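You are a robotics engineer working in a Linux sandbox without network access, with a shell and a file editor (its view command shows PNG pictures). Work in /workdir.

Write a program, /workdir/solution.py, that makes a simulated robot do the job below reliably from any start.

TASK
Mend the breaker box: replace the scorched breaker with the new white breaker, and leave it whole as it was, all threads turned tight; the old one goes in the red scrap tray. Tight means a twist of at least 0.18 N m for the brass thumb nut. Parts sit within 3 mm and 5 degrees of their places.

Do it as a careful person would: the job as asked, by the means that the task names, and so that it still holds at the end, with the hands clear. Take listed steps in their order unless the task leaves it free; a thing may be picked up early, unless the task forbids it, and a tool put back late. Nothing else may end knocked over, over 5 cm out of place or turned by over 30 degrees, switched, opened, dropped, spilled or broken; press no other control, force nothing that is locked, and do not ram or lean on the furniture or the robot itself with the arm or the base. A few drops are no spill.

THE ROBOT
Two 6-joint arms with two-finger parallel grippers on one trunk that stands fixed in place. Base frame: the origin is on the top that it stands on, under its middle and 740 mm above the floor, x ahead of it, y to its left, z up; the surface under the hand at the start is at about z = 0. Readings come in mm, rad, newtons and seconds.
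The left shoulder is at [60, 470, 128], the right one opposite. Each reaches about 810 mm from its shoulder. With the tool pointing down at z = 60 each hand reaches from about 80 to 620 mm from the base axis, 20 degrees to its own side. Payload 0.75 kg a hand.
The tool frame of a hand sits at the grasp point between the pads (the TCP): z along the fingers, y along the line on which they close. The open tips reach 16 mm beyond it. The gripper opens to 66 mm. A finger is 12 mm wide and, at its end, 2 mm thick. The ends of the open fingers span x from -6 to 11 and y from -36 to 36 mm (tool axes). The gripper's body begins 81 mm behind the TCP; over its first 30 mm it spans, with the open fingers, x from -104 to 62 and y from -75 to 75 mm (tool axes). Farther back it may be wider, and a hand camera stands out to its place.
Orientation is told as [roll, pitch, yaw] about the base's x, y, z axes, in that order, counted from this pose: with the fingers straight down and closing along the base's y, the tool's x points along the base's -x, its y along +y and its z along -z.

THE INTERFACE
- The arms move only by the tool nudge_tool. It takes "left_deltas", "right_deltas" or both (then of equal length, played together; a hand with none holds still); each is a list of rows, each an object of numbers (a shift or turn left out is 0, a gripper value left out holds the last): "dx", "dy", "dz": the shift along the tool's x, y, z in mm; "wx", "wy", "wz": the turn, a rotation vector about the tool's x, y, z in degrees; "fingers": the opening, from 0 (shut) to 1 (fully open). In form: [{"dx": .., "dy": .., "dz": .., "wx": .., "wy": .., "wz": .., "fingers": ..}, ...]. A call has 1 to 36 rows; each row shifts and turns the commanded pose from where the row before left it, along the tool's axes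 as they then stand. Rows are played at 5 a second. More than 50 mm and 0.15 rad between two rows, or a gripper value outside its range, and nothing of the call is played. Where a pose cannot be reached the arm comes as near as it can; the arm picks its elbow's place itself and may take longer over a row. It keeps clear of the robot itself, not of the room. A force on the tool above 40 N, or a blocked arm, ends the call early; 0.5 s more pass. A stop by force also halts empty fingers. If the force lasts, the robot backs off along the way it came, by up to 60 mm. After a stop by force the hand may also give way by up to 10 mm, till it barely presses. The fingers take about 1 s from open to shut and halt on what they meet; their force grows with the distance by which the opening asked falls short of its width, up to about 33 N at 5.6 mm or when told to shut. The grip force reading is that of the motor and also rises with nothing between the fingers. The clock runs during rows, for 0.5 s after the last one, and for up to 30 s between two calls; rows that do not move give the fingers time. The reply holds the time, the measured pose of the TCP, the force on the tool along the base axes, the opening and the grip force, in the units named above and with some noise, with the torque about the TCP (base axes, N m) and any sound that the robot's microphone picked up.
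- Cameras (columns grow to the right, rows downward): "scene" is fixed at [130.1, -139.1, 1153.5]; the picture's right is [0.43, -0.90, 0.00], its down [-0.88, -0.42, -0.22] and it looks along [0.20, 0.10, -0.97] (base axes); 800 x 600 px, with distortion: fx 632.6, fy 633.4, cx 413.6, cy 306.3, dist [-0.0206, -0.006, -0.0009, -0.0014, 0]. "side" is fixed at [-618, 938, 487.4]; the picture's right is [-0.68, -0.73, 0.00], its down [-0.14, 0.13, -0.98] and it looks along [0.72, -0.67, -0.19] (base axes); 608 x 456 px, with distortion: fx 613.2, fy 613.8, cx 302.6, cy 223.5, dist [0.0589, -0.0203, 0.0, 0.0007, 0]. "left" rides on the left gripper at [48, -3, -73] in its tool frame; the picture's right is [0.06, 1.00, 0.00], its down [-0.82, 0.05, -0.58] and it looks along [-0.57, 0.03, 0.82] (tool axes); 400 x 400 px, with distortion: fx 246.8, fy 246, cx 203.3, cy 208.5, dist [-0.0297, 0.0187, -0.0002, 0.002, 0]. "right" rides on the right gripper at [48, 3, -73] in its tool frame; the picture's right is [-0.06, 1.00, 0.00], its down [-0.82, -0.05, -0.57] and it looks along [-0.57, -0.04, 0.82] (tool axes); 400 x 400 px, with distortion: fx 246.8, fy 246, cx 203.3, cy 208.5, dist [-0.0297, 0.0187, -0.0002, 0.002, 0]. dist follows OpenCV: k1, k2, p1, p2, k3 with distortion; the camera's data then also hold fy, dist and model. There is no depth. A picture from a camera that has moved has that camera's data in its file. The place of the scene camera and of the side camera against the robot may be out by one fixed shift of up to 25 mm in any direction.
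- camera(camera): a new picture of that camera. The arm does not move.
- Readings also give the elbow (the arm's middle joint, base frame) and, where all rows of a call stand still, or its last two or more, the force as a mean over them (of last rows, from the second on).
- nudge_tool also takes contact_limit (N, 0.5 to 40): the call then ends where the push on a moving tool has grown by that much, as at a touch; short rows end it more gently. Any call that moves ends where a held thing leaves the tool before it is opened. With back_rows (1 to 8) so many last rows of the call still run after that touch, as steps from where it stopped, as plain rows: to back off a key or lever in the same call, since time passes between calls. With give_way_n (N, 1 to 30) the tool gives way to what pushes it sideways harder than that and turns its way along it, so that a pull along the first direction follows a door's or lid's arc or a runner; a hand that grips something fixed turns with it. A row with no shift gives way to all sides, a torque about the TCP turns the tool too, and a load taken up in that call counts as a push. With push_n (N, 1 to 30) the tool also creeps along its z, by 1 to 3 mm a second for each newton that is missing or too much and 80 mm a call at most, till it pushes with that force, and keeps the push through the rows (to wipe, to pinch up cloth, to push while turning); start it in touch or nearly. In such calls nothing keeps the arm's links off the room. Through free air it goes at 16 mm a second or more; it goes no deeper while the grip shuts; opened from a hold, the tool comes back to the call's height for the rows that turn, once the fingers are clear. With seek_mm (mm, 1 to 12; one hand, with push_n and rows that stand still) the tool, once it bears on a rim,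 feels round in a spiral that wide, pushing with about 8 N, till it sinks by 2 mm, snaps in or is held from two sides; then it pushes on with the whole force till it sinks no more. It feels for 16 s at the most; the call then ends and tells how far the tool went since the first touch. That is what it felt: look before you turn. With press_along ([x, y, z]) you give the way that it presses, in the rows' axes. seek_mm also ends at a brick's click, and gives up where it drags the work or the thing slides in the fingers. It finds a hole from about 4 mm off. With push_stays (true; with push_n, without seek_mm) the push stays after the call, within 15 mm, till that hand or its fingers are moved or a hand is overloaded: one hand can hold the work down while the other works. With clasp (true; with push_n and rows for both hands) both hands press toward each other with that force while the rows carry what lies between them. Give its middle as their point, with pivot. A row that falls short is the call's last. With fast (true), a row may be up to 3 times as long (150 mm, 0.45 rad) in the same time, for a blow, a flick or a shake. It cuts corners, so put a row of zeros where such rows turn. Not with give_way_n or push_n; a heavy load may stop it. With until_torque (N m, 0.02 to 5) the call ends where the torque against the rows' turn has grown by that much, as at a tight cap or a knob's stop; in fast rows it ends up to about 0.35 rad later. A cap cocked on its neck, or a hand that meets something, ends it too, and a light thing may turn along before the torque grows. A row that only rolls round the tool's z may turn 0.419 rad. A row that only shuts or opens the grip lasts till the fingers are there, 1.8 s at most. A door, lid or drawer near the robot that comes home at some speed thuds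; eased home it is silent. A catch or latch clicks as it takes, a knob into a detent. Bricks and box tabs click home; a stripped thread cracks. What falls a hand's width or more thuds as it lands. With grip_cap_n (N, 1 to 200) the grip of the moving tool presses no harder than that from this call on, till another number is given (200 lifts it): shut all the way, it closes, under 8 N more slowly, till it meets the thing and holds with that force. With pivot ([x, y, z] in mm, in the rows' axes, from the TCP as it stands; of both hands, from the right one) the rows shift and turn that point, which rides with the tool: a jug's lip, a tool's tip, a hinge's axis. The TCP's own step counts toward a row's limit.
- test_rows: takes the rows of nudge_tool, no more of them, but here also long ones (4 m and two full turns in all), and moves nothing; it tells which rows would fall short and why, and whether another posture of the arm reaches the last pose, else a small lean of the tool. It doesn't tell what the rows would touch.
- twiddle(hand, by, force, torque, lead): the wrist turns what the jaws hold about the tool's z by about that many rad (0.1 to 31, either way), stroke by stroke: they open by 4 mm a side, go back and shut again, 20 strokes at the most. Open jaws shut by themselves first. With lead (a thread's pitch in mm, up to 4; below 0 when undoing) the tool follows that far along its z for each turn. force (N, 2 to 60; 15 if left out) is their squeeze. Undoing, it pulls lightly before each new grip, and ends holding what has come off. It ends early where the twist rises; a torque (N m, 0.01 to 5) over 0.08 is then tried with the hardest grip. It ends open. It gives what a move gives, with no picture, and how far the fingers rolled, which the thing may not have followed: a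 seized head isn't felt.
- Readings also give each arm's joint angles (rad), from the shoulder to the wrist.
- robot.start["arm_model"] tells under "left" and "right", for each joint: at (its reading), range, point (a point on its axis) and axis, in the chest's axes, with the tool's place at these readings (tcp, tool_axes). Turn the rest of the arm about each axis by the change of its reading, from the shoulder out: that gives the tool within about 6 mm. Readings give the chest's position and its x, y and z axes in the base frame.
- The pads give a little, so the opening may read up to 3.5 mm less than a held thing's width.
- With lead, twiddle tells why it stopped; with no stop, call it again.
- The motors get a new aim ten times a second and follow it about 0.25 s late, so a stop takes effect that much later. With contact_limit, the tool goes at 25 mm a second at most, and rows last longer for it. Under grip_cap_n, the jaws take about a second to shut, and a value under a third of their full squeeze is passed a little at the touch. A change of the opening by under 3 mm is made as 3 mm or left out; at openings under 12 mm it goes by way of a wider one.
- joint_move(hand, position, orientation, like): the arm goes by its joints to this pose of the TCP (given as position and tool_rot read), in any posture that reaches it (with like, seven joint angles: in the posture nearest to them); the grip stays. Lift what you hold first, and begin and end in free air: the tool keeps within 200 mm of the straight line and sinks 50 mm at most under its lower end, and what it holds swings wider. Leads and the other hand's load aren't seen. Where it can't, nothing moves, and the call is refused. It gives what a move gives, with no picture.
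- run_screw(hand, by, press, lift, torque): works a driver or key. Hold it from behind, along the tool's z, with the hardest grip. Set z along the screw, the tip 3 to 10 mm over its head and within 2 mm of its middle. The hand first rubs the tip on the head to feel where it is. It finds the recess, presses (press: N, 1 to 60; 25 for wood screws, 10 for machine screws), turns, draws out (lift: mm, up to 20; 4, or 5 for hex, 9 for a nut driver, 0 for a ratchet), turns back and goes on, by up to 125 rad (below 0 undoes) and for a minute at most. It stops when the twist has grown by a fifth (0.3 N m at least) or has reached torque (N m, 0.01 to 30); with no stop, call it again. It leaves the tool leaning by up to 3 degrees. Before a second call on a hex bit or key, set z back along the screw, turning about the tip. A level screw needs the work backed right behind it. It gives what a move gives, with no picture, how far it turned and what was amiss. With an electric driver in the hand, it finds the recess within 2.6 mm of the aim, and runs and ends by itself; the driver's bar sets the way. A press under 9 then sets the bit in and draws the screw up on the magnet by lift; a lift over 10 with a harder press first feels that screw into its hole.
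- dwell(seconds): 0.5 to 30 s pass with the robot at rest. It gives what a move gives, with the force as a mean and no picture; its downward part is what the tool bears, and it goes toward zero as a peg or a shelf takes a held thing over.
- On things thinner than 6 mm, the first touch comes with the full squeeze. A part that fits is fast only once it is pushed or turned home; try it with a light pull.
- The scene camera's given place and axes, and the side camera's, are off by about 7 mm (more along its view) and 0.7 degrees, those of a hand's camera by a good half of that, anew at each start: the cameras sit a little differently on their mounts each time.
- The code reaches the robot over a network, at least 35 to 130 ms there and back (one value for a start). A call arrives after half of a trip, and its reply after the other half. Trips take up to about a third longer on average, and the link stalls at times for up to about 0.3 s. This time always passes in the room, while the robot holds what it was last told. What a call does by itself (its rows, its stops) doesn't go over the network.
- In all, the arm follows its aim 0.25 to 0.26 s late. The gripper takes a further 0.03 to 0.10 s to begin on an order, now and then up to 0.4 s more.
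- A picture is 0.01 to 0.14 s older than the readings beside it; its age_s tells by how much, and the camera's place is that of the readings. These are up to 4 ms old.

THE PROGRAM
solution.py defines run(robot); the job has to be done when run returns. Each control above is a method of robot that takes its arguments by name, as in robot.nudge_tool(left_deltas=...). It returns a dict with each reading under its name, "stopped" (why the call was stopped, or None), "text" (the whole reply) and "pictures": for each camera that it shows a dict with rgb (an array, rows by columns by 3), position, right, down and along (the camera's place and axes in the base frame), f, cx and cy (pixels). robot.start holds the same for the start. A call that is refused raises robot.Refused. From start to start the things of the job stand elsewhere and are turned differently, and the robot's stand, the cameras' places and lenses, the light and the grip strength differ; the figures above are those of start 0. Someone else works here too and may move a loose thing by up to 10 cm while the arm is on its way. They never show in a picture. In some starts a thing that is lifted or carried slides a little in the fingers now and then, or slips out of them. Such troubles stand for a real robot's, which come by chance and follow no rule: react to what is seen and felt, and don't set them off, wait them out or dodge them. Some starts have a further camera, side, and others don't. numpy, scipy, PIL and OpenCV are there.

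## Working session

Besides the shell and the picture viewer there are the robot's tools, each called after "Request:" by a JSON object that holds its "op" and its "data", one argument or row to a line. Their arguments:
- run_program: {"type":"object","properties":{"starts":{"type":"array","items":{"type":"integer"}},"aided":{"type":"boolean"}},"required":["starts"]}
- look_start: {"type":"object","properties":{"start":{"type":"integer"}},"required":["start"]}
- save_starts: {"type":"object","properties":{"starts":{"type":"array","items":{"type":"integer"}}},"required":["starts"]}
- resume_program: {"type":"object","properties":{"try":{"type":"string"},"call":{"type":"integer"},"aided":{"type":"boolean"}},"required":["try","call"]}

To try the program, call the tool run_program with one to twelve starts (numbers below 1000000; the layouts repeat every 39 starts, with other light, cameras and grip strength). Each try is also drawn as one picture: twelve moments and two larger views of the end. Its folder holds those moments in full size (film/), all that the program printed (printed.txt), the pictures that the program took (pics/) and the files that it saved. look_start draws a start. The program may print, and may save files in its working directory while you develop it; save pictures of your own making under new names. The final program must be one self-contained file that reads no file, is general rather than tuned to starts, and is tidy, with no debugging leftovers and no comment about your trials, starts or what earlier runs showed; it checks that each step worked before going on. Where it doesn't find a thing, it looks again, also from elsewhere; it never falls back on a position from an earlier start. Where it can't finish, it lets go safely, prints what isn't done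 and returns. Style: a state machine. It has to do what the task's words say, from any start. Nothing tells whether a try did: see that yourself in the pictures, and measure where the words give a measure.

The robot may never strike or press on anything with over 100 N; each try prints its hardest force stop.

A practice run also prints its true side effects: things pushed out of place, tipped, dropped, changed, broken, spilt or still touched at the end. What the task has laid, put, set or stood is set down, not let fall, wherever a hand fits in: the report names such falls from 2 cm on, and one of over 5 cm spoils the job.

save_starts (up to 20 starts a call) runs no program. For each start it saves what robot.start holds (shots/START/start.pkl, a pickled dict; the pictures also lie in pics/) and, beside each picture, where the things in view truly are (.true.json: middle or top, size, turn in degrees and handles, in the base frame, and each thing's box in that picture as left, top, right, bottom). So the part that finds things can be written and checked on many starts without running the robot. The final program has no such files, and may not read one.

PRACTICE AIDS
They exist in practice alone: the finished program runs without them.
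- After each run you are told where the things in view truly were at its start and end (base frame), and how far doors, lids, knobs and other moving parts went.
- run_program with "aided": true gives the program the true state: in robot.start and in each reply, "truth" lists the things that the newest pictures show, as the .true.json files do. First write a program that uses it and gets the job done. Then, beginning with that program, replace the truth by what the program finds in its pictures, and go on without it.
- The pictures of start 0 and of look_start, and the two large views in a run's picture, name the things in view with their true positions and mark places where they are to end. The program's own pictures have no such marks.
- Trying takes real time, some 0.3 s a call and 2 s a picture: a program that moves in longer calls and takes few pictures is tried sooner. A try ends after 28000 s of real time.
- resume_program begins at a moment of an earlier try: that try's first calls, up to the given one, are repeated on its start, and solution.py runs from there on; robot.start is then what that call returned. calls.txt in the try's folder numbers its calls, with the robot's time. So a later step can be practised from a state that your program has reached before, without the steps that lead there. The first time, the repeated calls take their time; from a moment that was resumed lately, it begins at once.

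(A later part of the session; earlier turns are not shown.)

Request:
{"op": "run_program", "data": {
  "starts": [138,139,140,141,142,143,144,145,146,147,148,149],
  "aided": true
}}

```text
start 138: the program ran to its end; ended at 1467 s after 911 calls; force stops 0; side effects: none; picture: runs/037_start138/film.png
truly, at the start (base frame, mm): grey breaker cover middle [318.0, -45.0, 67.0], turned -90.0 degrees; grey main switch middle [318.0, -9.0, 57.0], turned -90.0 degrees; new white breaker middle [467.0, -87.0, 49.0], turned 113.0 degrees; cream lighting breaker middle [318.0, -81.0, 57.0], turned -90.0 degrees; orange busbar middle [349.0, -45.0, 70.0], turned -90.0 degrees; brass thumb nut middle [318.0, 36.0, 81.0], turned -90.0 degrees; brass thumb nut middle [318.0, -126.0, 81.0], turned -90.0 degrees; scorched breaker middle [318.0, -45.0, 57.0], turned -90.0 degrees; red scrap tray inside top [428.0, -365.0, 16.0], turned -90.0 degrees; wooden breaker case middle [318.0, -45.0, 51.0], turned -90.0 degrees; teal kit board middle [358.0, -45.0, 19.0], turned -90.0 degrees; red scrap tray middle [428.0, -365.0, 30.0], turned -90.0 degrees; fuse board leaflet middle [636.0, 120.0, 133.0], turned -90.0 degrees; breaker box leaflet middle [636.0, -320.0, 133.0], turned -90.0 degrees
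truly, at the end (base frame, mm): grey breaker cover middle [317.0, -44.0, 67.0], turned -90.0 degrees; grey main switch middle [317.0, -8.0, 57.0], turned -90.0 degrees; new white breaker middle [317.0, -44.0, 57.0], turned -90.0 degrees; cream lighting breaker middle [317.0, -80.0, 57.0], turned -90.0 degrees; orange busbar middle [348.0, -44.0, 70.0], turned -90.0 degrees; brass thumb nut middle [317.0, 37.0, 81.0], turned -65.0 degrees; brass thumb nut middle [317.0, -125.0, 81.0], turned 0.0 degrees; scorched breaker middle [428.0, -366.0, 53.0], turned -91.0 degrees; blue wash tub middle [404.0, 510.0, 25.0], turned -90.0 degrees; red scrap tray middle [428.0, -365.0, 30.0], turned -90.0 degrees; grey t-shirt middle [496.0, 507.0, 29.0], its own corners (two of the hem, then the upper outer ends) [[411.0, 506.0, 6.0], [494.0, 474.0, 18.0], [474.0, 607.0, 5.0], [481.0, 433.0, 5.0]], the middle of its top edge [563.0, 594.0, 7.0], 19% lying open; stock carton middle [100.0, -770.0, 440.0], turned -180.0 degrees; breaker box leaflet middle [636.0, -320.0, 133.0], turned -90.0 degrees; 6 A stock carton lid middle [100.0, -763.0, 472.0], turned to -0.0 degrees (shut 0.0, open 170.0)
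truly, parts that move: 6 A stock carton lid turns from 0 (shut) to 170 (open) degrees: -0 at the start, -0 to -0 on the way, -0 at the end
The breaker box is mended. [troubles 3]

start 139: the program ran to its end; ended at 615 s after 280 calls; force stops 0; side effects: none; picture: runs/037_start139/film.png
truly, at the start (base frame, mm): grey breaker cover middle [318.0, -45.0, 67.0], turned -90.0 degrees; grey main switch middle [318.0, -9.0, 57.0], turned -90.0 degrees; new white breaker middle [302.0, -210.0, 49.0], turned -51.0 degrees; cream lighting breaker middle [318.0, -81.0, 57.0], turned -90.0 degrees; orange busbar middle [349.0, -45.0, 70.0], turned -90.0 degrees; brass thumb nut middle [318.0, 36.0, 81.0], turned -90.0 degrees; brass thumb nut middle [318.0, -126.0, 81.0], turned -90.0 degrees; scorched breaker middle [318.0, -45.0, 57.0], turned -90.0 degrees; red scrap tray inside top [428.0, -365.0, 16.0], turned -90.0 degrees; wooden breaker case middle [318.0, -45.0, 51.0], turned -90.0 degrees; teal kit board middle [358.0, -45.0, 19.0], turned -90.0 degrees; fuse board leaflet middle [636.0, 120.0, 133.0], turned -90.0 degrees; red scrap tray middle [428.0, -365.0, 30.0], turned -90.0 degrees; breaker box leaflet middle [636.0, -320.0, 133.0], turned -90.0 degrees
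truly, at the end (base frame, mm): grey breaker cover middle [211.0, -98.0, 56.0], turned -87.0 degrees; grey main switch middle [318.0, -10.0, 57.0], turned -90.0 degrees; new white breaker middle [302.0, -210.0, 49.0], turned -51.0 degrees; cream lighting breaker middle [317.0, -82.0, 57.0], turned -90.0 degrees; orange busbar middle [58.0, -95.0, 7.0], turned -178.0 degrees; brass thumb nut middle [317.0, 117.0, 20.0], turned 10.0 degrees; brass thumb nut middle [387.0, -232.0, 20.0], turned 19.0 degrees; scorched breaker middle [318.0, -46.0, 57.0], turned -90.0 degrees; red scrap tray inside top [428.0, -365.0, 16.0], turned -90.0 degrees; green t-shirt middle [276.0, 507.0, 29.0], its own corners (two of the hem, then the upper outer ends) [[191.0, 506.0, 6.0], [274.0, 474.0, 18.0], [254.0, 607.0, 5.0], [261.0, 433.0, 5.0]], the middle of its top edge [343.0, 594.0, 7.0], 19% lying open; wooden breaker case middle [318.0, -46.0, 51.0], turned -90.0 degrees; blue wash tub middle [404.0, 510.0, 25.0], turned -90.0 degrees; grey t-shirt middle [496.0, 507.0, 29.0], its own corners (two of the hem, then the upper outer ends) [[411.0, 506.0, 6.0], [494.0, 474.0, 18.0], [474.0, 607.0, 5.0], [481.0, 433.0, 5.0]], the middle of its top edge [563.0, 594.0, 7.0], 19% lying open; teal kit board middle [358.0, -45.0, 19.0], turned -90.0 degrees; red scrap tray middle [428.0, -365.0, 30.0], turned -90.0 degrees
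truly, parts that move: 6 A stock carton lid turns from 0 (shut) to 170 (open) degrees: -0 at the start, -0 to -0 on the way, -0 at the end
Not done: the left thumb nut, the right thumb nut, the cover, the busbar, the scorched breaker, the new breaker. [troubles 25]

start 140: the program ran to its end; ended at 1357 s after 618 calls; force stops 0; side effects: none; picture: runs/037_start140/film.png
truly, at the start (base frame, mm): grey breaker cover middle [318.0, -45.0, 67.0], turned -90.0 degrees; grey main switch middle [318.0, -9.0, 57.0], turned -90.0 degrees; new white breaker middle [293.0, -206.0, 49.0], turned -32.0 degrees; cream lighting breaker middle [318.0, -81.0, 57.0], turned -90.0 degrees; orange busbar middle [349.0, -45.0, 70.0], turned -90.0 degrees; brass thumb nut middle [318.0, 36.0, 81.0], turned -90.0 degrees; brass thumb nut middle [318.0, -126.0, 81.0], turned -90.0 degrees; scorched breaker middle [318.0, -45.0, 57.0], turned -90.0 degrees; red scrap tray inside top [428.0, -365.0, 16.0], turned -90.0 degrees; wooden breaker case middle [318.0, -45.0, 51.0], turned -90.0 degrees; teal kit board middle [358.0, -45.0, 19.0], turned -90.0 degrees; red scrap tray middle [428.0, -365.0, 30.0], turned -90.0 degrees; breaker box leaflet middle [636.0, -320.0, 133.0], turned -90.0 degrees; fuse board leaflet middle [636.0, 120.0, 133.0], turned -90.0 degrees
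truly, at the end (base frame, mm): grey breaker cover middle [103.0, -194.0, 24.0], turned -91.0 degrees; grey main switch middle [317.0, -10.0, 57.0], turned -90.0 degrees; new white breaker middle [317.0, -46.0, 57.0], turned -90.0 degrees; cream lighting breaker middle [317.0, -82.0, 57.0], turned -90.0 degrees; orange busbar middle [153.0, -8.0, 7.0], turned -97.0 degrees; brass thumb nut middle [318.0, 122.0, 20.0], turned 85.0 degrees; brass thumb nut middle [255.0, -306.0, 20.0], turned -50.0 degrees; scorched breaker middle [427.0, -368.0, 53.0], turned -102.0 degrees; green t-shirt middle [276.0, 507.0, 29.0], its own corners (two of the hem, then the upper outer ends) [[191.0, 506.0, 6.0], [274.0, 474.0, 18.0], [254.0, 607.0, 5.0], [261.0, 433.0, 5.0]], the middle of its top edge [343.0, 594.0, 7.0], 19% lying open; red scrap tray middle [428.0, -365.0, 30.0], turned -90.0 degrees; blue wash tub middle [404.0, 510.0, 25.0], turned -90.0 degrees; grey t-shirt middle [496.0, 507.0, 29.0], its own corners (two of the hem, then the upper outer ends) [[411.0, 506.0, 6.0], [494.0, 474.0, 18.0], [474.0, 607.0, 5.0], [481.0, 433.0, 5.0]], the middle of its top edge [563.0, 594.0, 7.0], 19% lying open; breaker box leaflet middle [636.0, -320.0, 133.0], turned -90.0 degrees; stock carton middle [100.0, -770.0, 440.0], turned -180.0 degrees; 6 A stock carton lid middle [100.0, -763.0, 472.0], turned to -0.0 degrees (shut 0.0, open 170.0)
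truly, parts that move: 6 A stock carton lid turns from 0 (shut) to 170 (open) degrees: -0 at the start, -0 to -0 on the way, -0 at the end
Not done: the left thumb nut, the right thumb nut, the cover, the busbar. [troubles 24]

start 141: the program ran to its end; ended at 1426 s after 603 calls; force stops 2, the hardest at 48 N; side effects: none; picture: runs/037_start141/film.png
truly, at the start (base frame, mm): grey breaker cover middle [318.0, -45.0, 67.0], turned -90.0 degrees; grey main switch middle [318.0, -9.0, 57.0], turned -90.0 degrees; new white breaker middle [472.0, -223.0, 49.0], turned 13.0 degrees; cream lighting breaker middle [318.0, -81.0, 57.0], turned -90.0 degrees; orange busbar middle [349.0, -45.0, 70.0], turned -90.0 degrees; brass thumb nut middle [318.0, 36.0, 81.0], turned -90.0 degrees; brass thumb nut middle [318.0, -126.0, 81.0], turned -90.0 degrees; scorched breaker middle [318.0, -45.0, 57.0], turned -90.0 degrees; red scrap tray inside top [428.0, -365.0, 16.0], turned -90.0 degrees; wooden breaker case middle [318.0, -45.0, 51.0], turned -90.0 degrees; teal kit board middle [358.0, -45.0, 19.0], turned -90.0 degrees; red scrap tray middle [428.0, -365.0, 30.0], turned -90.0 degrees; breaker box leaflet middle [636.0, -320.0, 133.0], turned -90.0 degrees; fuse board leaflet middle [636.0, 120.0, 133.0], turned -90.0 degrees
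truly, at the end (base frame, mm): grey breaker cover middle [142.0, -125.0, 31.0], turned -89.0 degrees; grey main switch middle [318.0, -9.0, 57.0], turned -90.0 degrees; new white breaker middle [472.0, -222.0, 49.0], turned 13.0 degrees; cream lighting breaker middle [318.0, -81.0, 57.0], turned -90.0 degrees; orange busbar middle [262.0, -233.0, 19.0], turned 91.0 degrees; brass thumb nut middle [313.0, 118.0, 20.0], turned 14.0 degrees; brass thumb nut middle [323.0, -201.0, 20.0], turned 11.0 degrees; scorched breaker middle [318.0, -45.0, 57.0], turned -90.0 degrees; red scrap tray inside top [428.0, -365.0, 16.0], turned -90.0 degrees; green t-shirt middle [276.0, 507.0, 29.0], its own corners (two of the hem, then the upper outer ends) [[191.0, 506.0, 6.0], [274.0, 474.0, 18.0], [254.0, 607.0, 5.0], [261.0, 433.0, 5.0]], the middle of its top edge [343.0, 594.0, 7.0], 19% lying open; red scrap tray middle [428.0, -365.0, 30.0], turned -90.0 degrees; blue wash tub middle [404.0, 510.0, 25.0], turned -90.0 degrees; breaker box leaflet middle [636.0, -320.0, 133.0], turned -90.0 degrees; stock carton middle [100.0, -770.0, 440.0], turned -180.0 degrees; 6 A stock carton lid middle [100.0, -763.0, 472.0], turned to -0.0 degrees (shut 0.0, open 170.0)
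truly, parts that move: 6 A stock carton lid turns from 0 (shut) to 170 (open) degrees: -0 at the start, -0 to -0 on the way, -0 at the end
Not done: the left thumb nut, the right thumb nut, the cover, the busbar, the scorched breaker, the new breaker. [troubles 24]

start 142: the program ran to its end; ended at 579 s after 296 calls; force stops 0; side effects: none; picture: runs/037_start142/film.png
truly, at the start (base frame, mm): grey breaker cover middle [318.0, -45.0, 67.0], turned -90.0 degrees; grey main switch middle [318.0, -9.0, 57.0], turned -90.0 degrees; new white breaker middle [328.0, -218.0, 49.0], turned -102.0 degrees; cream lighting breaker middle [318.0, -81.0, 57.0], turned -90.0 degrees; orange busbar middle [349.0, -45.0, 70.0], turned -90.0 degrees; brass thumb nut middle [318.0, 36.0, 81.0], turned -90.0 degrees; brass thumb nut middle [318.0, -126.0, 81.0], turned -90.0 degrees; scorched breaker middle [318.0, -45.0, 57.0], turned -90.0 degrees; red scrap tray inside top [428.0, -365.0, 16.0], turned -90.0 degrees; grey t-shirt middle [496.0, 507.0, 29.0], its own corners (two of the hem, then the upper outer ends) [[411.0, 506.0, 6.0], [494.0, 474.0, 18.0], [474.0, 607.0, 5.0], [481.0, 433.0, 5.0]], the middle of its top edge [563.0, 594.0, 7.0], 19% lying open; blue wash tub middle [404.0, 510.0, 25.0], turned -90.0 degrees; green t-shirt middle [276.0, 507.0, 29.0], its own corners (two of the hem, then the upper outer ends) [[191.0, 506.0, 6.0], [274.0, 474.0, 18.0], [254.0, 607.0, 5.0], [261.0, 433.0, 5.0]], the middle of its top edge [343.0, 594.0, 7.0], 19% lying open; red scrap tray middle [428.0, -365.0, 30.0], turned -90.0 degrees; wooden breaker case middle [318.0, -45.0, 51.0], turned -90.0 degrees; teal kit board middle [358.0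, -45.0, 19.0], turned -90.0 degrees; breaker box leaflet middle [636.0, -320.0, 133.0], turned -90.0 degrees
truly, at the end (base frame, mm): grey breaker cover middle [318.0, -45.0, 67.0], turned -90.0 degrees; grey main switch middle [318.0, -9.0, 57.0], turned -90.0 degrees; new white breaker middle [328.0, -218.0, 49.0], turned -102.0 degrees; cream lighting breaker middle [318.0, -81.0, 57.0], turned -90.0 degrees; orange busbar middle [349.0, -45.0, 70.0], turned -90.0 degrees; brass thumb nut middle [321.0, 121.0, 20.0], turned 25.0 degrees; brass thumb nut middle [244.0, -172.0, 22.0], turned 137.0 degrees; scorched breaker middle [318.0, -45.0, 57.0], turned -90.0 degrees; red scrap tray inside top [428.0, -365.0, 16.0], turned -90.0 degrees; green t-shirt middle [276.0, 507.0, 29.0], its own corners (two of the hem, then the upper outer ends) [[191.0, 506.0, 6.0], [274.0, 474.0, 18.0], [254.0, 607.0, 5.0], [261.0, 433.0, 5.0]], the middle of its top edge [343.0, 594.0, 7.0], 19% lying open; red scrap tray middle [428.0, -365.0, 30.0], turned -90.0 degrees; blue wash tub middle [404.0, 510.0, 25.0], turned -90.0 degrees; grey t-shirt middle [496.0, 507.0, 29.0], its own corners (two of the hem, then the upper outer ends) [[411.0, 506.0, 6.0], [494.0, 474.0, 18.0], [474.0, 607.0, 5.0], [481.0, 433.0, 5.0]], the middle of its top edge [563.0, 594.0, 7.0], 19% lying open; breaker box leaflet middle [636.0, -320.0, 133.0], turned -90.0 degrees; stock carton middle [100.0, -770.0, 440.0], turned -180.0 degrees
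Not done: the left thumb nut, the right thumb nut, the cover, the busbar, the scorched breaker, the new breaker. [troubles 24]

start 143: the program ran to its end; ended at 1189 s after 437 calls; force stops 0; side effects: none; picture: runs/037_start143/film.png
truly, at the start (base frame, mm): grey breaker cover middle [318.0, -45.0, 67.0], turned -90.0 degrees; grey main switch middle [318.0, -9.0, 57.0], turned -90.0 degrees; new white breaker middle [443.0, -34.0, 49.0], turned 1.0 degrees; cream lighting breaker middle [318.0, -81.0, 57.0], turned -90.0 degrees; orange busbar middle [349.0, -45.0, 70.0], turned -90.0 degrees; brass thumb nut middle [318.0, 36.0, 81.0], turned -90.0 degrees; brass thumb nut middle [318.0, -126.0, 81.0], turned -90.0 degrees; scorched breaker middle [318.0, -45.0, 57.0], turned -90.0 degrees; red scrap tray inside top [371.0, -294.0, 16.0], turned -79.0 degrees; wooden breaker case middle [318.0, -45.0, 51.0], turned -90.0 degrees; red scrap tray middle [371.0, -294.0, 30.0], turned -79.0 degrees; teal kit board middle [358.0, -45.0, 19.0], turned -90.0 degrees; breaker box leaflet middle [636.0, -320.0, 133.0], turned -90.0 degrees; fuse board leaflet middle [636.0, 120.0, 133.0], turned -90.0 degrees
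truly, at the end (base frame, mm): grey breaker cover middle [251.0, -52.0, 73.0], turned -80.0 degrees; grey main switch middle [317.0, -9.0, 57.0], turned -90.0 degrees; new white breaker middle [443.0, -34.0, 49.0], turned 1.0 degrees; cream lighting breaker middle [317.0, -81.0, 57.0], turned -90.0 degrees; orange busbar middle [348.0, -45.0, 70.0], turned -90.0 degrees; brass thumb nut middle [319.0, 119.0, 20.0], turned 20.0 degrees; brass thumb nut middle [250.0, -209.0, 20.0], turned 9.0 degrees; scorched breaker middle [317.0, -45.0, 57.0], turned -90.0 degrees; red scrap tray inside top [371.0, -294.0, 16.0], turned -79.0 degrees; green t-shirt middle [276.0, 507.0, 29.0], its own corners (two of the hem, then the upper outer ends) [[191.0, 506.0, 6.0], [274.0, 474.0, 18.0], [254.0, 607.0, 5.0], [261.0, 433.0, 5.0]], the middle of its top edge [343.0, 594.0, 7.0], 19% lying open; blue wash tub middle [404.0, 510.0, 25.0], turned -90.0 degrees; red scrap tray middle [371.0, -294.0, 30.0], turned -79.0 degrees; grey t-shirt middle [496.0, 507.0, 29.0], its own corners (two of the hem, then the upper outer ends) [[411.0, 506.0, 6.0], [494.0, 474.0, 18.0], [474.0, 607.0, 5.0], [481.0, 433.0, 5.0]], the middle of its top edge [563.0, 594.0, 7.0], 19% lying open; breaker box leaflet middle [636.0, -320.0, 133.0], turned -90.0 degrees
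Not done: the left thumb nut, the right thumb nut, the cover, the busbar, the scorched breaker, the new breaker. [troubles 24]

start 144: the program ran to its end; ended at 1908 s after 995 calls; force stops 0; side effects: none; picture: runs/037_start144/film.png
truly, at the start (base frame, mm): grey breaker cover middle [318.0, -45.0, 67.0], turned -90.0 degrees; grey main switch middle [318.0, -9.0, 57.0], turned -90.0 degrees; new white breaker middle [267.0, -205.0, 49.0], turned 115.0 degrees; cream lighting breaker middle [318.0, -81.0, 57.0], turned -90.0 degrees; orange busbar middle [349.0, -45.0, 70.0], turned -90.0 degrees; brass thumb nut middle [318.0, 36.0, 81.0], turned -90.0 degrees; brass thumb nut middle [318.0, -126.0, 81.0], turned -90.0 degrees; scorched breaker middle [318.0, -45.0, 57.0], turned -90.0 degrees; red scrap tray inside top [422.0, -263.0, 16.0], turned -166.0 degrees; wooden breaker case middle [318.0, -45.0, 51.0], turned -90.0 degrees; teal kit board middle [358.0, -45.0, 19.0], turned -90.0 degrees; fuse board leaflet middle [636.0, 120.0, 133.0], turned -90.0 degrees; red scrap tray middle [422.0, -263.0, 30.0], turned -166.0 degrees; breaker box leaflet middle [636.0, -320.0, 133.0], turned -90.0 degrees
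truly, at the end (base frame, mm): grey breaker cover middle [317.0, -44.0, 67.0], turned -90.0 degrees; grey main switch middle [317.0, -8.0, 57.0], turned -90.0 degrees; new white breaker middle [317.0, -44.0, 57.0], turned -90.0 degrees; cream lighting breaker middle [317.0, -80.0, 57.0], turned -90.0 degrees; orange busbar middle [348.0, -44.0, 70.0], turned -90.0 degrees; brass thumb nut middle [317.0, 37.0, 81.0], turned -136.0 degrees; brass thumb nut middle [318.0, -125.0, 81.0], turned 42.0 degrees; scorched breaker middle [413.0, -257.0, 53.0], turned -155.0 degrees; red scrap tray inside top [422.0, -263.0, 16.0], turned -166.0 degrees; green t-shirt middle [276.0, 507.0, 29.0], its own corners (two of the hem, then the upper outer ends) [[191.0, 506.0, 6.0], [274.0, 474.0, 18.0], [254.0, 607.0, 5.0], [261.0, 433.0, 5.0]], the middle of its top edge [343.0, 594.0, 7.0], 19% lying open; blue wash tub middle [404.0, 510.0, 25.0], turned -90.0 degrees; grey t-shirt middle [496.0, 507.0, 29.0], its own corners (two of the hem, then the upper outer ends) [[411.0, 506.0, 6.0], [494.0, 474.0, 18.0], [474.0, 607.0, 5.0], [481.0, 433.0, 5.0]], the middle of its top edge [563.0, 594.0, 7.0], 19% lying open; red scrap tray middle [422.0, -263.0, 30.0], turned -166.0 degrees; breaker box leaflet middle [636.0, -320.0, 133.0], turned -90.0 degrees; stock carton middle [100.0, -770.0, 440.0], turned -180.0 degrees; 6 A stock carton lid middle [100.0, -763.0, 472.0], turned to -0.0 degrees (shut 0.0, open 170.0)
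truly, parts that move: 6 A stock carton lid turns from 0 (shut) to 170 (open) degrees: -0 at the start, -0 to -0 on the way, -0 at the end
The breaker box is mended. [troubles 3]

start 145: the program ran to its end; ended at 819 s after 390 calls; force stops 0; side effects: none; picture: runs/037_start145/film.png
truly, at the start (base frame, mm): grey breaker cover middle [318.0, -45.0, 67.0], turned -90.0 degrees; grey main switch middle [318.0, -9.0, 57.0], turned -90.0 degrees; new white breaker middle [277.0, -220.0, 49.0], turned 159.0 degrees; cream lighting breaker middle [318.0, -81.0, 57.0], turned -90.0 degrees; orange busbar middle [349.0, -45.0, 70.0], turned -90.0 degrees; brass thumb nut middle [318.0, 36.0, 81.0], turned -90.0 degrees; brass thumb nut middle [318.0, -126.0, 81.0], turned -90.0 degrees; scorched breaker middle [318.0, -45.0, 57.0], turned -90.0 degrees; red scrap tray inside top [428.0, -365.0, 16.0], turned -90.0 degrees; grey t-shirt middle [497.0, 507.0, 29.0], its own corners (two of the hem, then the upper outer ends) [[411.0, 506.0, 6.0], [495.0, 474.0, 18.0], [474.0, 606.0, 5.0], [481.0, 433.0, 5.0]], the middle of its top edge [563.0, 594.0, 7.0], 19% lying open; blue wash tub middle [404.0, 510.0, 25.0], turned -90.0 degrees; green t-shirt middle [277.0, 507.0, 29.0], its own corners (two of the hem, then the upper outer ends) [[191.0, 506.0, 6.0], [275.0, 474.0, 18.0], [254.0, 606.0, 5.0], [261.0, 433.0, 5.0]], the middle of its top edge [343.0, 594.0, 7.0], 19% lying open; red scrap tray middle [428.0, -365.0, 30.0], turned -90.0 degrees; breaker box leaflet middle [636.0, -320.0, 133.0], turned -90.0 degrees; wooden breaker case middle [318.0, -45.0, 51.0], turned -90.0 degrees; teal kit board middle [358.0, -45.0, 19.0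], turned -90.0 degrees
truly, at the end (base frame, mm): grey breaker cover middle [168.0, -106.0, 35.0], turned -89.0 degrees; grey main switch middle [318.0, -9.0, 57.0], turned -90.0 degrees; new white breaker middle [277.0, -220.0, 49.0], turned 159.0 degrees; cream lighting breaker middle [318.0, -81.0, 57.0], turned -90.0 degrees; orange busbar middle [53.0, -66.0, 18.0], turned 15.0 degrees; brass thumb nut middle [327.0, 112.0, 20.0], turned 148.0 degrees; brass thumb nut middle [355.0, -203.0, 20.0], turned 1.0 degrees; scorched breaker middle [318.0, -45.0, 57.0], turned -90.0 degrees; red scrap tray inside top [428.0, -365.0, 16.0], turned -90.0 degrees; green t-shirt middle [277.0, 507.0, 29.0], its own corners (two of the hem, then the upper outer ends) [[191.0, 506.0, 6.0], [275.0, 474.0, 18.0], [254.0, 606.0, 5.0], [261.0, 433.0, 5.0]], the middle of its top edge [343.0, 594.0, 7.0], 19% lying open; red scrap tray middle [428.0, -365.0, 30.0], turned -90.0 degrees; blue wash tub middle [404.0, 510.0, 25.0], turned -90.0 degrees; grey t-shirt middle [497.0, 507.0, 29.0], its own corners (two of the hem, then the upper outer ends) [[411.0, 506.0, 6.0], [495.0, 474.0, 18.0], [474.0, 606.0, 5.0], [481.0, 433.0, 5.0]], the middle of its top edge [563.0, 594.0, 7.0], 19% lying open; breaker box leaflet middle [636.0, -320.0, 133.0], turned -90.0 degrees; stock carton middle [100.0, -770.0, 440.0], turned -180.0 degrees; 6 A stock carton lid middle [100.0, -763.0, 472.0], turned to -0.0 degrees (shut 0.0, open 170.0)
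truly, parts that move: 6 A stock carton lid turns from 0 (shut) to 170 (open) degrees: -0 at the start, -0 to -0 on the way, -0 at the end
Not done: the left thumb nut, the right thumb nut, the cover, the busbar, the scorched breaker, the new breaker. [troubles 24]

start 146: the program ran to its end; ended at 1647 s after 1042 calls; force stops 0; side effects: none; picture: runs/037_start146/film.png
truly, at the start (base frame, mm): grey breaker cover middle [318.0, -45.0, 67.0], turned -90.0 degrees; grey main switch middle [318.0, -9.0, 57.0], turned -90.0 degrees; new white breaker middle [454.0, -68.0, 49.0], turned 65.0 degrees; cream lighting breaker middle [318.0, -81.0, 57.0], turned -90.0 degrees; orange busbar middle [349.0, -45.0, 70.0], turned -90.0 degrees; brass thumb nut middle [318.0, 36.0, 81.0], turned -90.0 degrees; brass thumb nut middle [318.0, -126.0, 81.0], turned -90.0 degrees; scorched breaker middle [318.0, -45.0, 57.0], turned -90.0 degrees; red scrap tray inside top [309.0, -251.0, 16.0], turned -17.0 degrees; wooden breaker case middle [318.0, -45.0, 51.0], turned -90.0 degrees; teal kit board middle [358.0, -45.0, 19.0], turned -90.0 degrees; red scrap tray middle [309.0, -251.0, 30.0], turned -17.0 degrees; fuse board leaflet middle [636.0, 120.0, 133.0], turned -90.0 degrees; breaker box leaflet middle [636.0, -320.0, 133.0], turned -90.0 degrees
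truly, at the end (base frame, mm): grey breaker cover middle [318.0, -43.0, 67.0], turned -90.0 degrees; grey main switch middle [318.0, -7.0, 58.0], turned -90.0 degrees; new white breaker middle [317.0, -43.0, 57.0], turned -90.0 degrees; cream lighting breaker middle [317.0, -79.0, 57.0], turned -90.0 degrees; orange busbar middle [348.0, -43.0, 70.0], turned -90.0 degrees; brass thumb nut middle [317.0, 38.0, 81.0], turned -82.0 degrees; brass thumb nut middle [317.0, -124.0, 81.0], turned 7.0 degrees; scorched breaker middle [305.0, -249.0, 53.0], turned -90.0 degrees; red scrap tray inside top [309.0, -250.0, 16.0], turned -17.0 degrees; green t-shirt middle [276.0, 507.0, 29.0], its own corners (two of the hem, then the upper outer ends) [[191.0, 506.0, 6.0], [274.0, 474.0, 18.0], [254.0, 607.0, 5.0], [261.0, 433.0, 5.0]], the middle of its top edge [343.0, 594.0, 7.0], 19% lying open; blue wash tub middle [404.0, 510.0, 25.0], turned -90.0 degrees; grey t-shirt middle [496.0, 507.0, 29.0], its own corners (two of the hem, then the upper outer ends) [[411.0, 506.0, 6.0], [494.0, 474.0, 18.0], [474.0, 607.0, 5.0], [481.0, 433.0, 5.0]], the middle of its top edge [563.0, 594.0, 7.0], 19% lying open; red scrap tray middle [309.0, -250.0, 30.0], turned -17.0 degrees; breaker box leaflet middle [636.0, -320.0, 133.0], turned -90.0 degrees; stock carton middle [100.0, -770.0, 440.0], turned -180.0 degrees
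The breaker box is mended. [troubles 6]

start 147: the program ran to its end; ended at 2295 s after 891 calls; force stops 3, the hardest at 46 N; side effects: breaker cover is still touched; picture: runs/037_start147/film.png
truly, at the start (base frame, mm): grey breaker cover middle [318.0, -45.0, 67.0], turned -90.0 degrees; grey main switch middle [318.0, -9.0, 57.0], turned -90.0 degrees; new white breaker middle [443.0, -154.0, 49.0], turned 24.0 degrees; cream lighting breaker middle [318.0, -81.0, 57.0], turned -90.0 degrees; orange busbar middle [349.0, -45.0, 70.0], turned -90.0 degrees; brass thumb nut middle [318.0, 36.0, 81.0], turned -90.0 degrees; brass thumb nut middle [318.0, -126.0, 81.0], turned -90.0 degrees; scorched breaker middle [318.0, -45.0, 57.0], turned -90.0 degrees; red scrap tray inside top [428.0, -365.0, 16.0], turned -90.0 degrees; wooden breaker case middle [318.0, -45.0, 51.0], turned -90.0 degrees; teal kit board middle [358.0, -45.0, 19.0], turned -90.0 degrees; fuse board leaflet middle [636.0, 120.0, 133.0], turned -90.0 degrees; red scrap tray middle [428.0, -365.0, 30.0], turned -90.0 degrees; breaker box leaflet middle [636.0, -320.0, 133.0], turned -90.0 degrees
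truly, at the end (base frame, mm): grey breaker cover middle [88.0, -76.0, 37.0], turned -106.0 degrees; grey main switch middle [318.0, -9.0, 57.0], turned -90.0 degrees; new white breaker middle [443.0, -154.0, 49.0], turned 24.0 degrees; cream lighting breaker middle [318.0, -81.0, 57.0], turned -90.0 degrees; orange busbar middle [358.0, -223.0, 19.0], turned 63.0 degrees; brass thumb nut middle [315.0, 116.0, 20.0], turned 26.0 degrees; brass thumb nut middle [312.0, -207.0, 20.0], turned 11.0 degrees; scorched breaker middle [318.0, -45.0, 57.0], turned -90.0 degrees; red scrap tray inside top [428.0, -365.0, 16.0], turned -90.0 degrees; green t-shirt middle [277.0, 507.0, 29.0], its own corners (two of the hem, then the upper outer ends) [[191.0, 506.0, 6.0], [275.0, 474.0, 18.0], [254.0, 606.0, 5.0], [261.0, 433.0, 5.0]], the middle of its top edge [343.0, 594.0, 7.0], 19% lying open; red scrap tray middle [428.0, -365.0, 30.0], turned -90.0 degrees; blue wash tub middle [404.0, 510.0, 25.0], turned -90.0 degrees; grey t-shirt middle [497.0, 507.0, 29.0], its own corners (two of the hem, then the upper outer ends) [[411.0, 506.0, 6.0], [495.0, 474.0, 18.0], [474.0, 606.0, 5.0], [481.0, 433.0, 5.0]], the middle of its top edge [563.0, 594.0, 7.0], 19% lying open; breaker box leaflet middle [636.0, -320.0, 133.0], turned -90.0 degrees; stock carton middle [100.0, -770.0, 440.0], turned -180.0 degrees; 6 A stock carton lid middle [100.0, -763.0, 472.0], turned to -0.0 degrees (shut 0.0, open 170.0)
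truly, parts that move: 6 A stock carton lid turns from 0 (shut) to 170 (open) degrees: -0 at the start, -0 to -0 on the way, -0 at the end
Not done: the left thumb nut, the right thumb nut, the cover, the busbar, the scorched breaker, the new breaker. [troubles 24]

start 148: the program ran to its end; ended at 5755 s after 1933 calls; force stops 2, the hardest at 46 N; side effects: none; picture: runs/037_start148/film.png
truly, at the start (base frame, mm): grey breaker cover middle [318.0, -45.0, 67.0], turned -90.0 degrees; grey main switch middle [318.0, -9.0, 57.0], turned -90.0 degrees; new white breaker middle [384.0, -231.0, 49.0], turned -35.0 degrees; cream lighting breaker middle [318.0, -81.0, 57.0], turned -90.0 degrees; orange busbar middle [349.0, -45.0, 70.0], turned -90.0 degrees; brass thumb nut middle [318.0, 36.0, 81.0], turned -90.0 degrees; brass thumb nut middle [318.0, -126.0, 81.0], turned -90.0 degrees; scorched breaker middle [318.0, -45.0, 57.0], turned -90.0 degrees; red scrap tray inside top [428.0, -365.0, 16.0], turned -90.0 degrees; wooden breaker case middle [318.0, -45.0, 51.0], turned -90.0 degrees; teal kit board middle [358.0, -45.0, 19.0], turned -90.0 degrees; red scrap tray middle [428.0, -365.0, 30.0], turned -90.0 degrees; breaker box leaflet middle [636.0, -320.0, 133.0], turned -90.0 degrees; fuse board leaflet middle [636.0, 120.0, 133.0], turned -90.0 degrees
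truly, at the end (base frame, mm): grey breaker cover middle [136.0, -121.0, 31.0], turned -91.0 degrees; grey main switch middle [318.0, -9.0, 57.0], turned -90.0 degrees; new white breaker middle [385.0, -230.0, 49.0], turned -35.0 degrees; cream lighting breaker middle [318.0, -81.0, 57.0], turned -90.0 degrees; orange busbar middle [244.0, -216.0, 19.0], turned -86.0 degrees; brass thumb nut middle [318.0, 115.0, 20.0], turned 27.0 degrees; brass thumb nut middle [299.0, -200.0, 20.0], turned 5.0 degrees; scorched breaker middle [318.0, -45.0, 57.0], turned -90.0 degrees; red scrap tray inside top [429.0, -364.0, 16.0], turned -90.0 degrees; red scrap tray middle [429.0, -364.0, 30.0], turned -90.0 degrees; blue wash tub middle [404.0, 510.0, 25.0], turned -90.0 degrees; grey t-shirt middle [496.0, 507.0, 29.0], its own corners (two of the hem, then the upper outer ends) [[411.0, 506.0, 6.0], [494.0, 474.0, 18.0], [474.0, 607.0, 5.0], [481.0, 433.0, 5.0]], the middle of its top edge [563.0, 594.0, 7.0], 19% lying open; breaker box leaflet middle [636.0, -320.0, 133.0], turned -90.0 degrees
Not done: the left thumb nut, the right thumb nut, the cover, the busbar, the scorched breaker, the new breaker. [troubles 16]

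start 149: the program ran to its end; ended at 6228 s after 2103 calls; force stops 0; side effects: none; picture: runs/037_start149/film.png
truly, at the start (base frame, mm): grey breaker cover middle [318.0, -45.0, 67.0], turned -90.0 degrees; grey main switch middle [318.0, -9.0, 57.0], turned -90.0 degrees; new white breaker middle [428.0, -126.0, 49.0], turned -167.0 degrees; cream lighting breaker middle [318.0, -81.0, 57.0], turned -90.0 degrees; orange busbar middle [349.0, -45.0, 70.0], turned -90.0 degrees; brass thumb nut middle [318.0, 36.0, 81.0], turned -90.0 degrees; brass thumb nut middle [318.0, -126.0, 81.0], turned -90.0 degrees; scorched breaker middle [318.0, -45.0, 57.0], turned -90.0 degrees; red scrap tray inside top [428.0, -365.0, 16.0], turned -90.0 degrees; wooden breaker case middle [318.0, -45.0, 51.0], turned -90.0 degrees; teal kit board middle [358.0, -45.0, 19.0], turned -90.0 degrees; red scrap tray middle [428.0, -365.0, 30.0], turned -90.0 degrees; fuse board leaflet middle [636.0, 120.0, 133.0], turned -90.0 degrees; breaker box leaflet middle [636.0, -320.0, 133.0], turned -90.0 degrees
truly, at the end (base frame, mm): grey breaker cover middle [99.0, -198.0, 24.0], turned -91.0 degrees; grey main switch middle [317.0, -10.0, 57.0], turned -90.0 degrees; new white breaker middle [317.0, -46.0, 57.0], turned -90.0 degrees; cream lighting breaker middle [317.0, -82.0, 57.0], turned -90.0 degrees; orange busbar middle [160.0, -3.0, 7.0], turned -88.0 degrees; brass thumb nut middle [322.0, 115.0, 20.0], turned 27.0 degrees; brass thumb nut middle [322.0, -190.0, 20.0], turned 26.0 degrees; scorched breaker middle [426.0, -367.0, 53.0], turned -90.0 degrees; green t-shirt middle [276.0, 507.0, 29.0], its own corners (two of the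 hem, then the upper outer ends) [[191.0, 506.0, 6.0], [274.0, 474.0, 18.0], [254.0, 607.0, 5.0], [261.0, 433.0, 5.0]], the middle of its top edge [343.0, 594.0, 7.0], 19% lying open; blue wash tub middle [404.0, 510.0, 25.0], turned -90.0 degrees; red scrap tray middle [428.0, -365.0, 30.0], turned -90.0 degrees; grey t-shirt middle [496.0, 507.0, 29.0], its own corners (two of the hem, then the upper outer ends) [[411.0, 506.0, 6.0], [494.0, 474.0, 18.0], [474.0, 607.0, 5.0], [481.0, 433.0, 5.0]], the middle of its top edge [563.0, 594.0, 7.0], 19% lying open; breaker box leaflet middle [636.0, -320.0, 133.0], turned -90.0 degrees; stock carton middle [100.0, -770.0, 440.0], turned -180.0 degrees
Not done: the left thumb nut, the right thumb nut, the cover, the busbar. [troubles 10]
```

```bash
cd /workdir; ls dev dev/old tmp | head -100; wc -l dev/*.py; cat dev/final.sh dev/bx.sh dev/tr.sh
```

```text
dev:
bx.sh
dv.py
final.sh
geom.py
hand.py
head.py
job.py
lg.py
mont.py
old
parts.py
sh.sh
sub.py
tr.sh
vis.py
xl.py

dev/old:
ba.py
dv.py
e1.py
e2.py
e3.py
e4.py
e5.py
final_035.py
fing.py
geom.py
geom_024.py
geom_025.py
geom_026.py
geom_029.py
geom_034.py
hand.py
hand_020.py
hand_021.py
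hand_022.py
hand_023.py
hand_024.py
hand_025.py
hand_026.py
hand_029.py
hand_034.py
harness.py
head.py
head_024.py
head_025.py
head_026.py
head_029.py
head_034.py
job.py
job0.py
job_020.py
job_021.py
job_022.py
job_023.py
job_024.py
job_025.py
job_026.py
job_029.py
job_034.py
kin0.py
lg.py
lib0.py
mont.py
parts.py
parts_020.py
parts_021.py
parts_022.py
parts_023.py
parts_024.py
parts_025.py
parts_026.py
parts_029.py
parts_034.py
pm.py
rec.py
vis.py
vis_020.py
vis_021.py
vis_022.py
vis_023.py
vis_024.py
vis_025.py
vis_026.py
vis_029.py
vis_034.py
xl.py
xl_021.py
xl_022.py

tmp:
P2.pkl
a.png
b.png
b1.py
b2.py
b3.py
b4.py
    59 dev/dv.py
   103 dev/geom.py
   383 dev/hand.py
    16 dev/head.py
   721 dev/job.py
    10 dev/lg.py
    13 dev/mont.py
   353 dev/parts.py
    13 dev/sub.py
   383 dev/vis.py
   111 dev/xl.py
  2165 total
#!/bin/bash
cd /workdir; (cat dev/head.py dev/geom.py; echo; echo; cat dev/vis.py; echo; echo; cat dev/hand.py; echo; echo; cat dev/parts.py; echo; echo; cat dev/job.py) > solution.py; python3 -m py_compile solution.py
#!/bin/bash
# dev build:  [X=extra.py] bx.sh [run state[#k] [then]]
cd /workdir; (cat dev/head.py dev/geom.py; echo; echo; cat dev/vis.py; echo; echo; cat dev/hand.py; echo; echo; cat dev/parts.py; echo; echo; cat dev/job.py dev/xl.py; python3 - $1 $2 $3 <<'Q'
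import sys,pickle,base64
a=sys.argv[1:]
if a:
    nm,_,k=a[1].partition('#')
    m=[m for m in pickle.load(open('runs/%s/marks.pkl'%a[0],'rb')) if m[0]==nm][int(k or 0)]
    print('RESUME=%r'%base64.b64encode(pickle.dumps((m[0].split(':')[0],)+m[1:]))); print('THEN=%r'%(a[2] if len(a)>2 else None)); print('resume',a[0],'call',m[1],file=sys.stderr)
else: print('RESUME=None')
Q
[ -n "$X" ] && cat $X) > solution.py; python3 -m py_compile solution.py
#!/bin/bash
# troubles of a run
for d in /workdir/runs/$1_*; do echo "$(basename $d): $(awk '/^==/{s=$2" "$3} /^## /{sub(/^## (Trouble: )?/,""); printf "[%s] %s ", s, $0}' $d/dbg.txt | sed 's/the //g' | cut -c1-${2:-600})"; done
```

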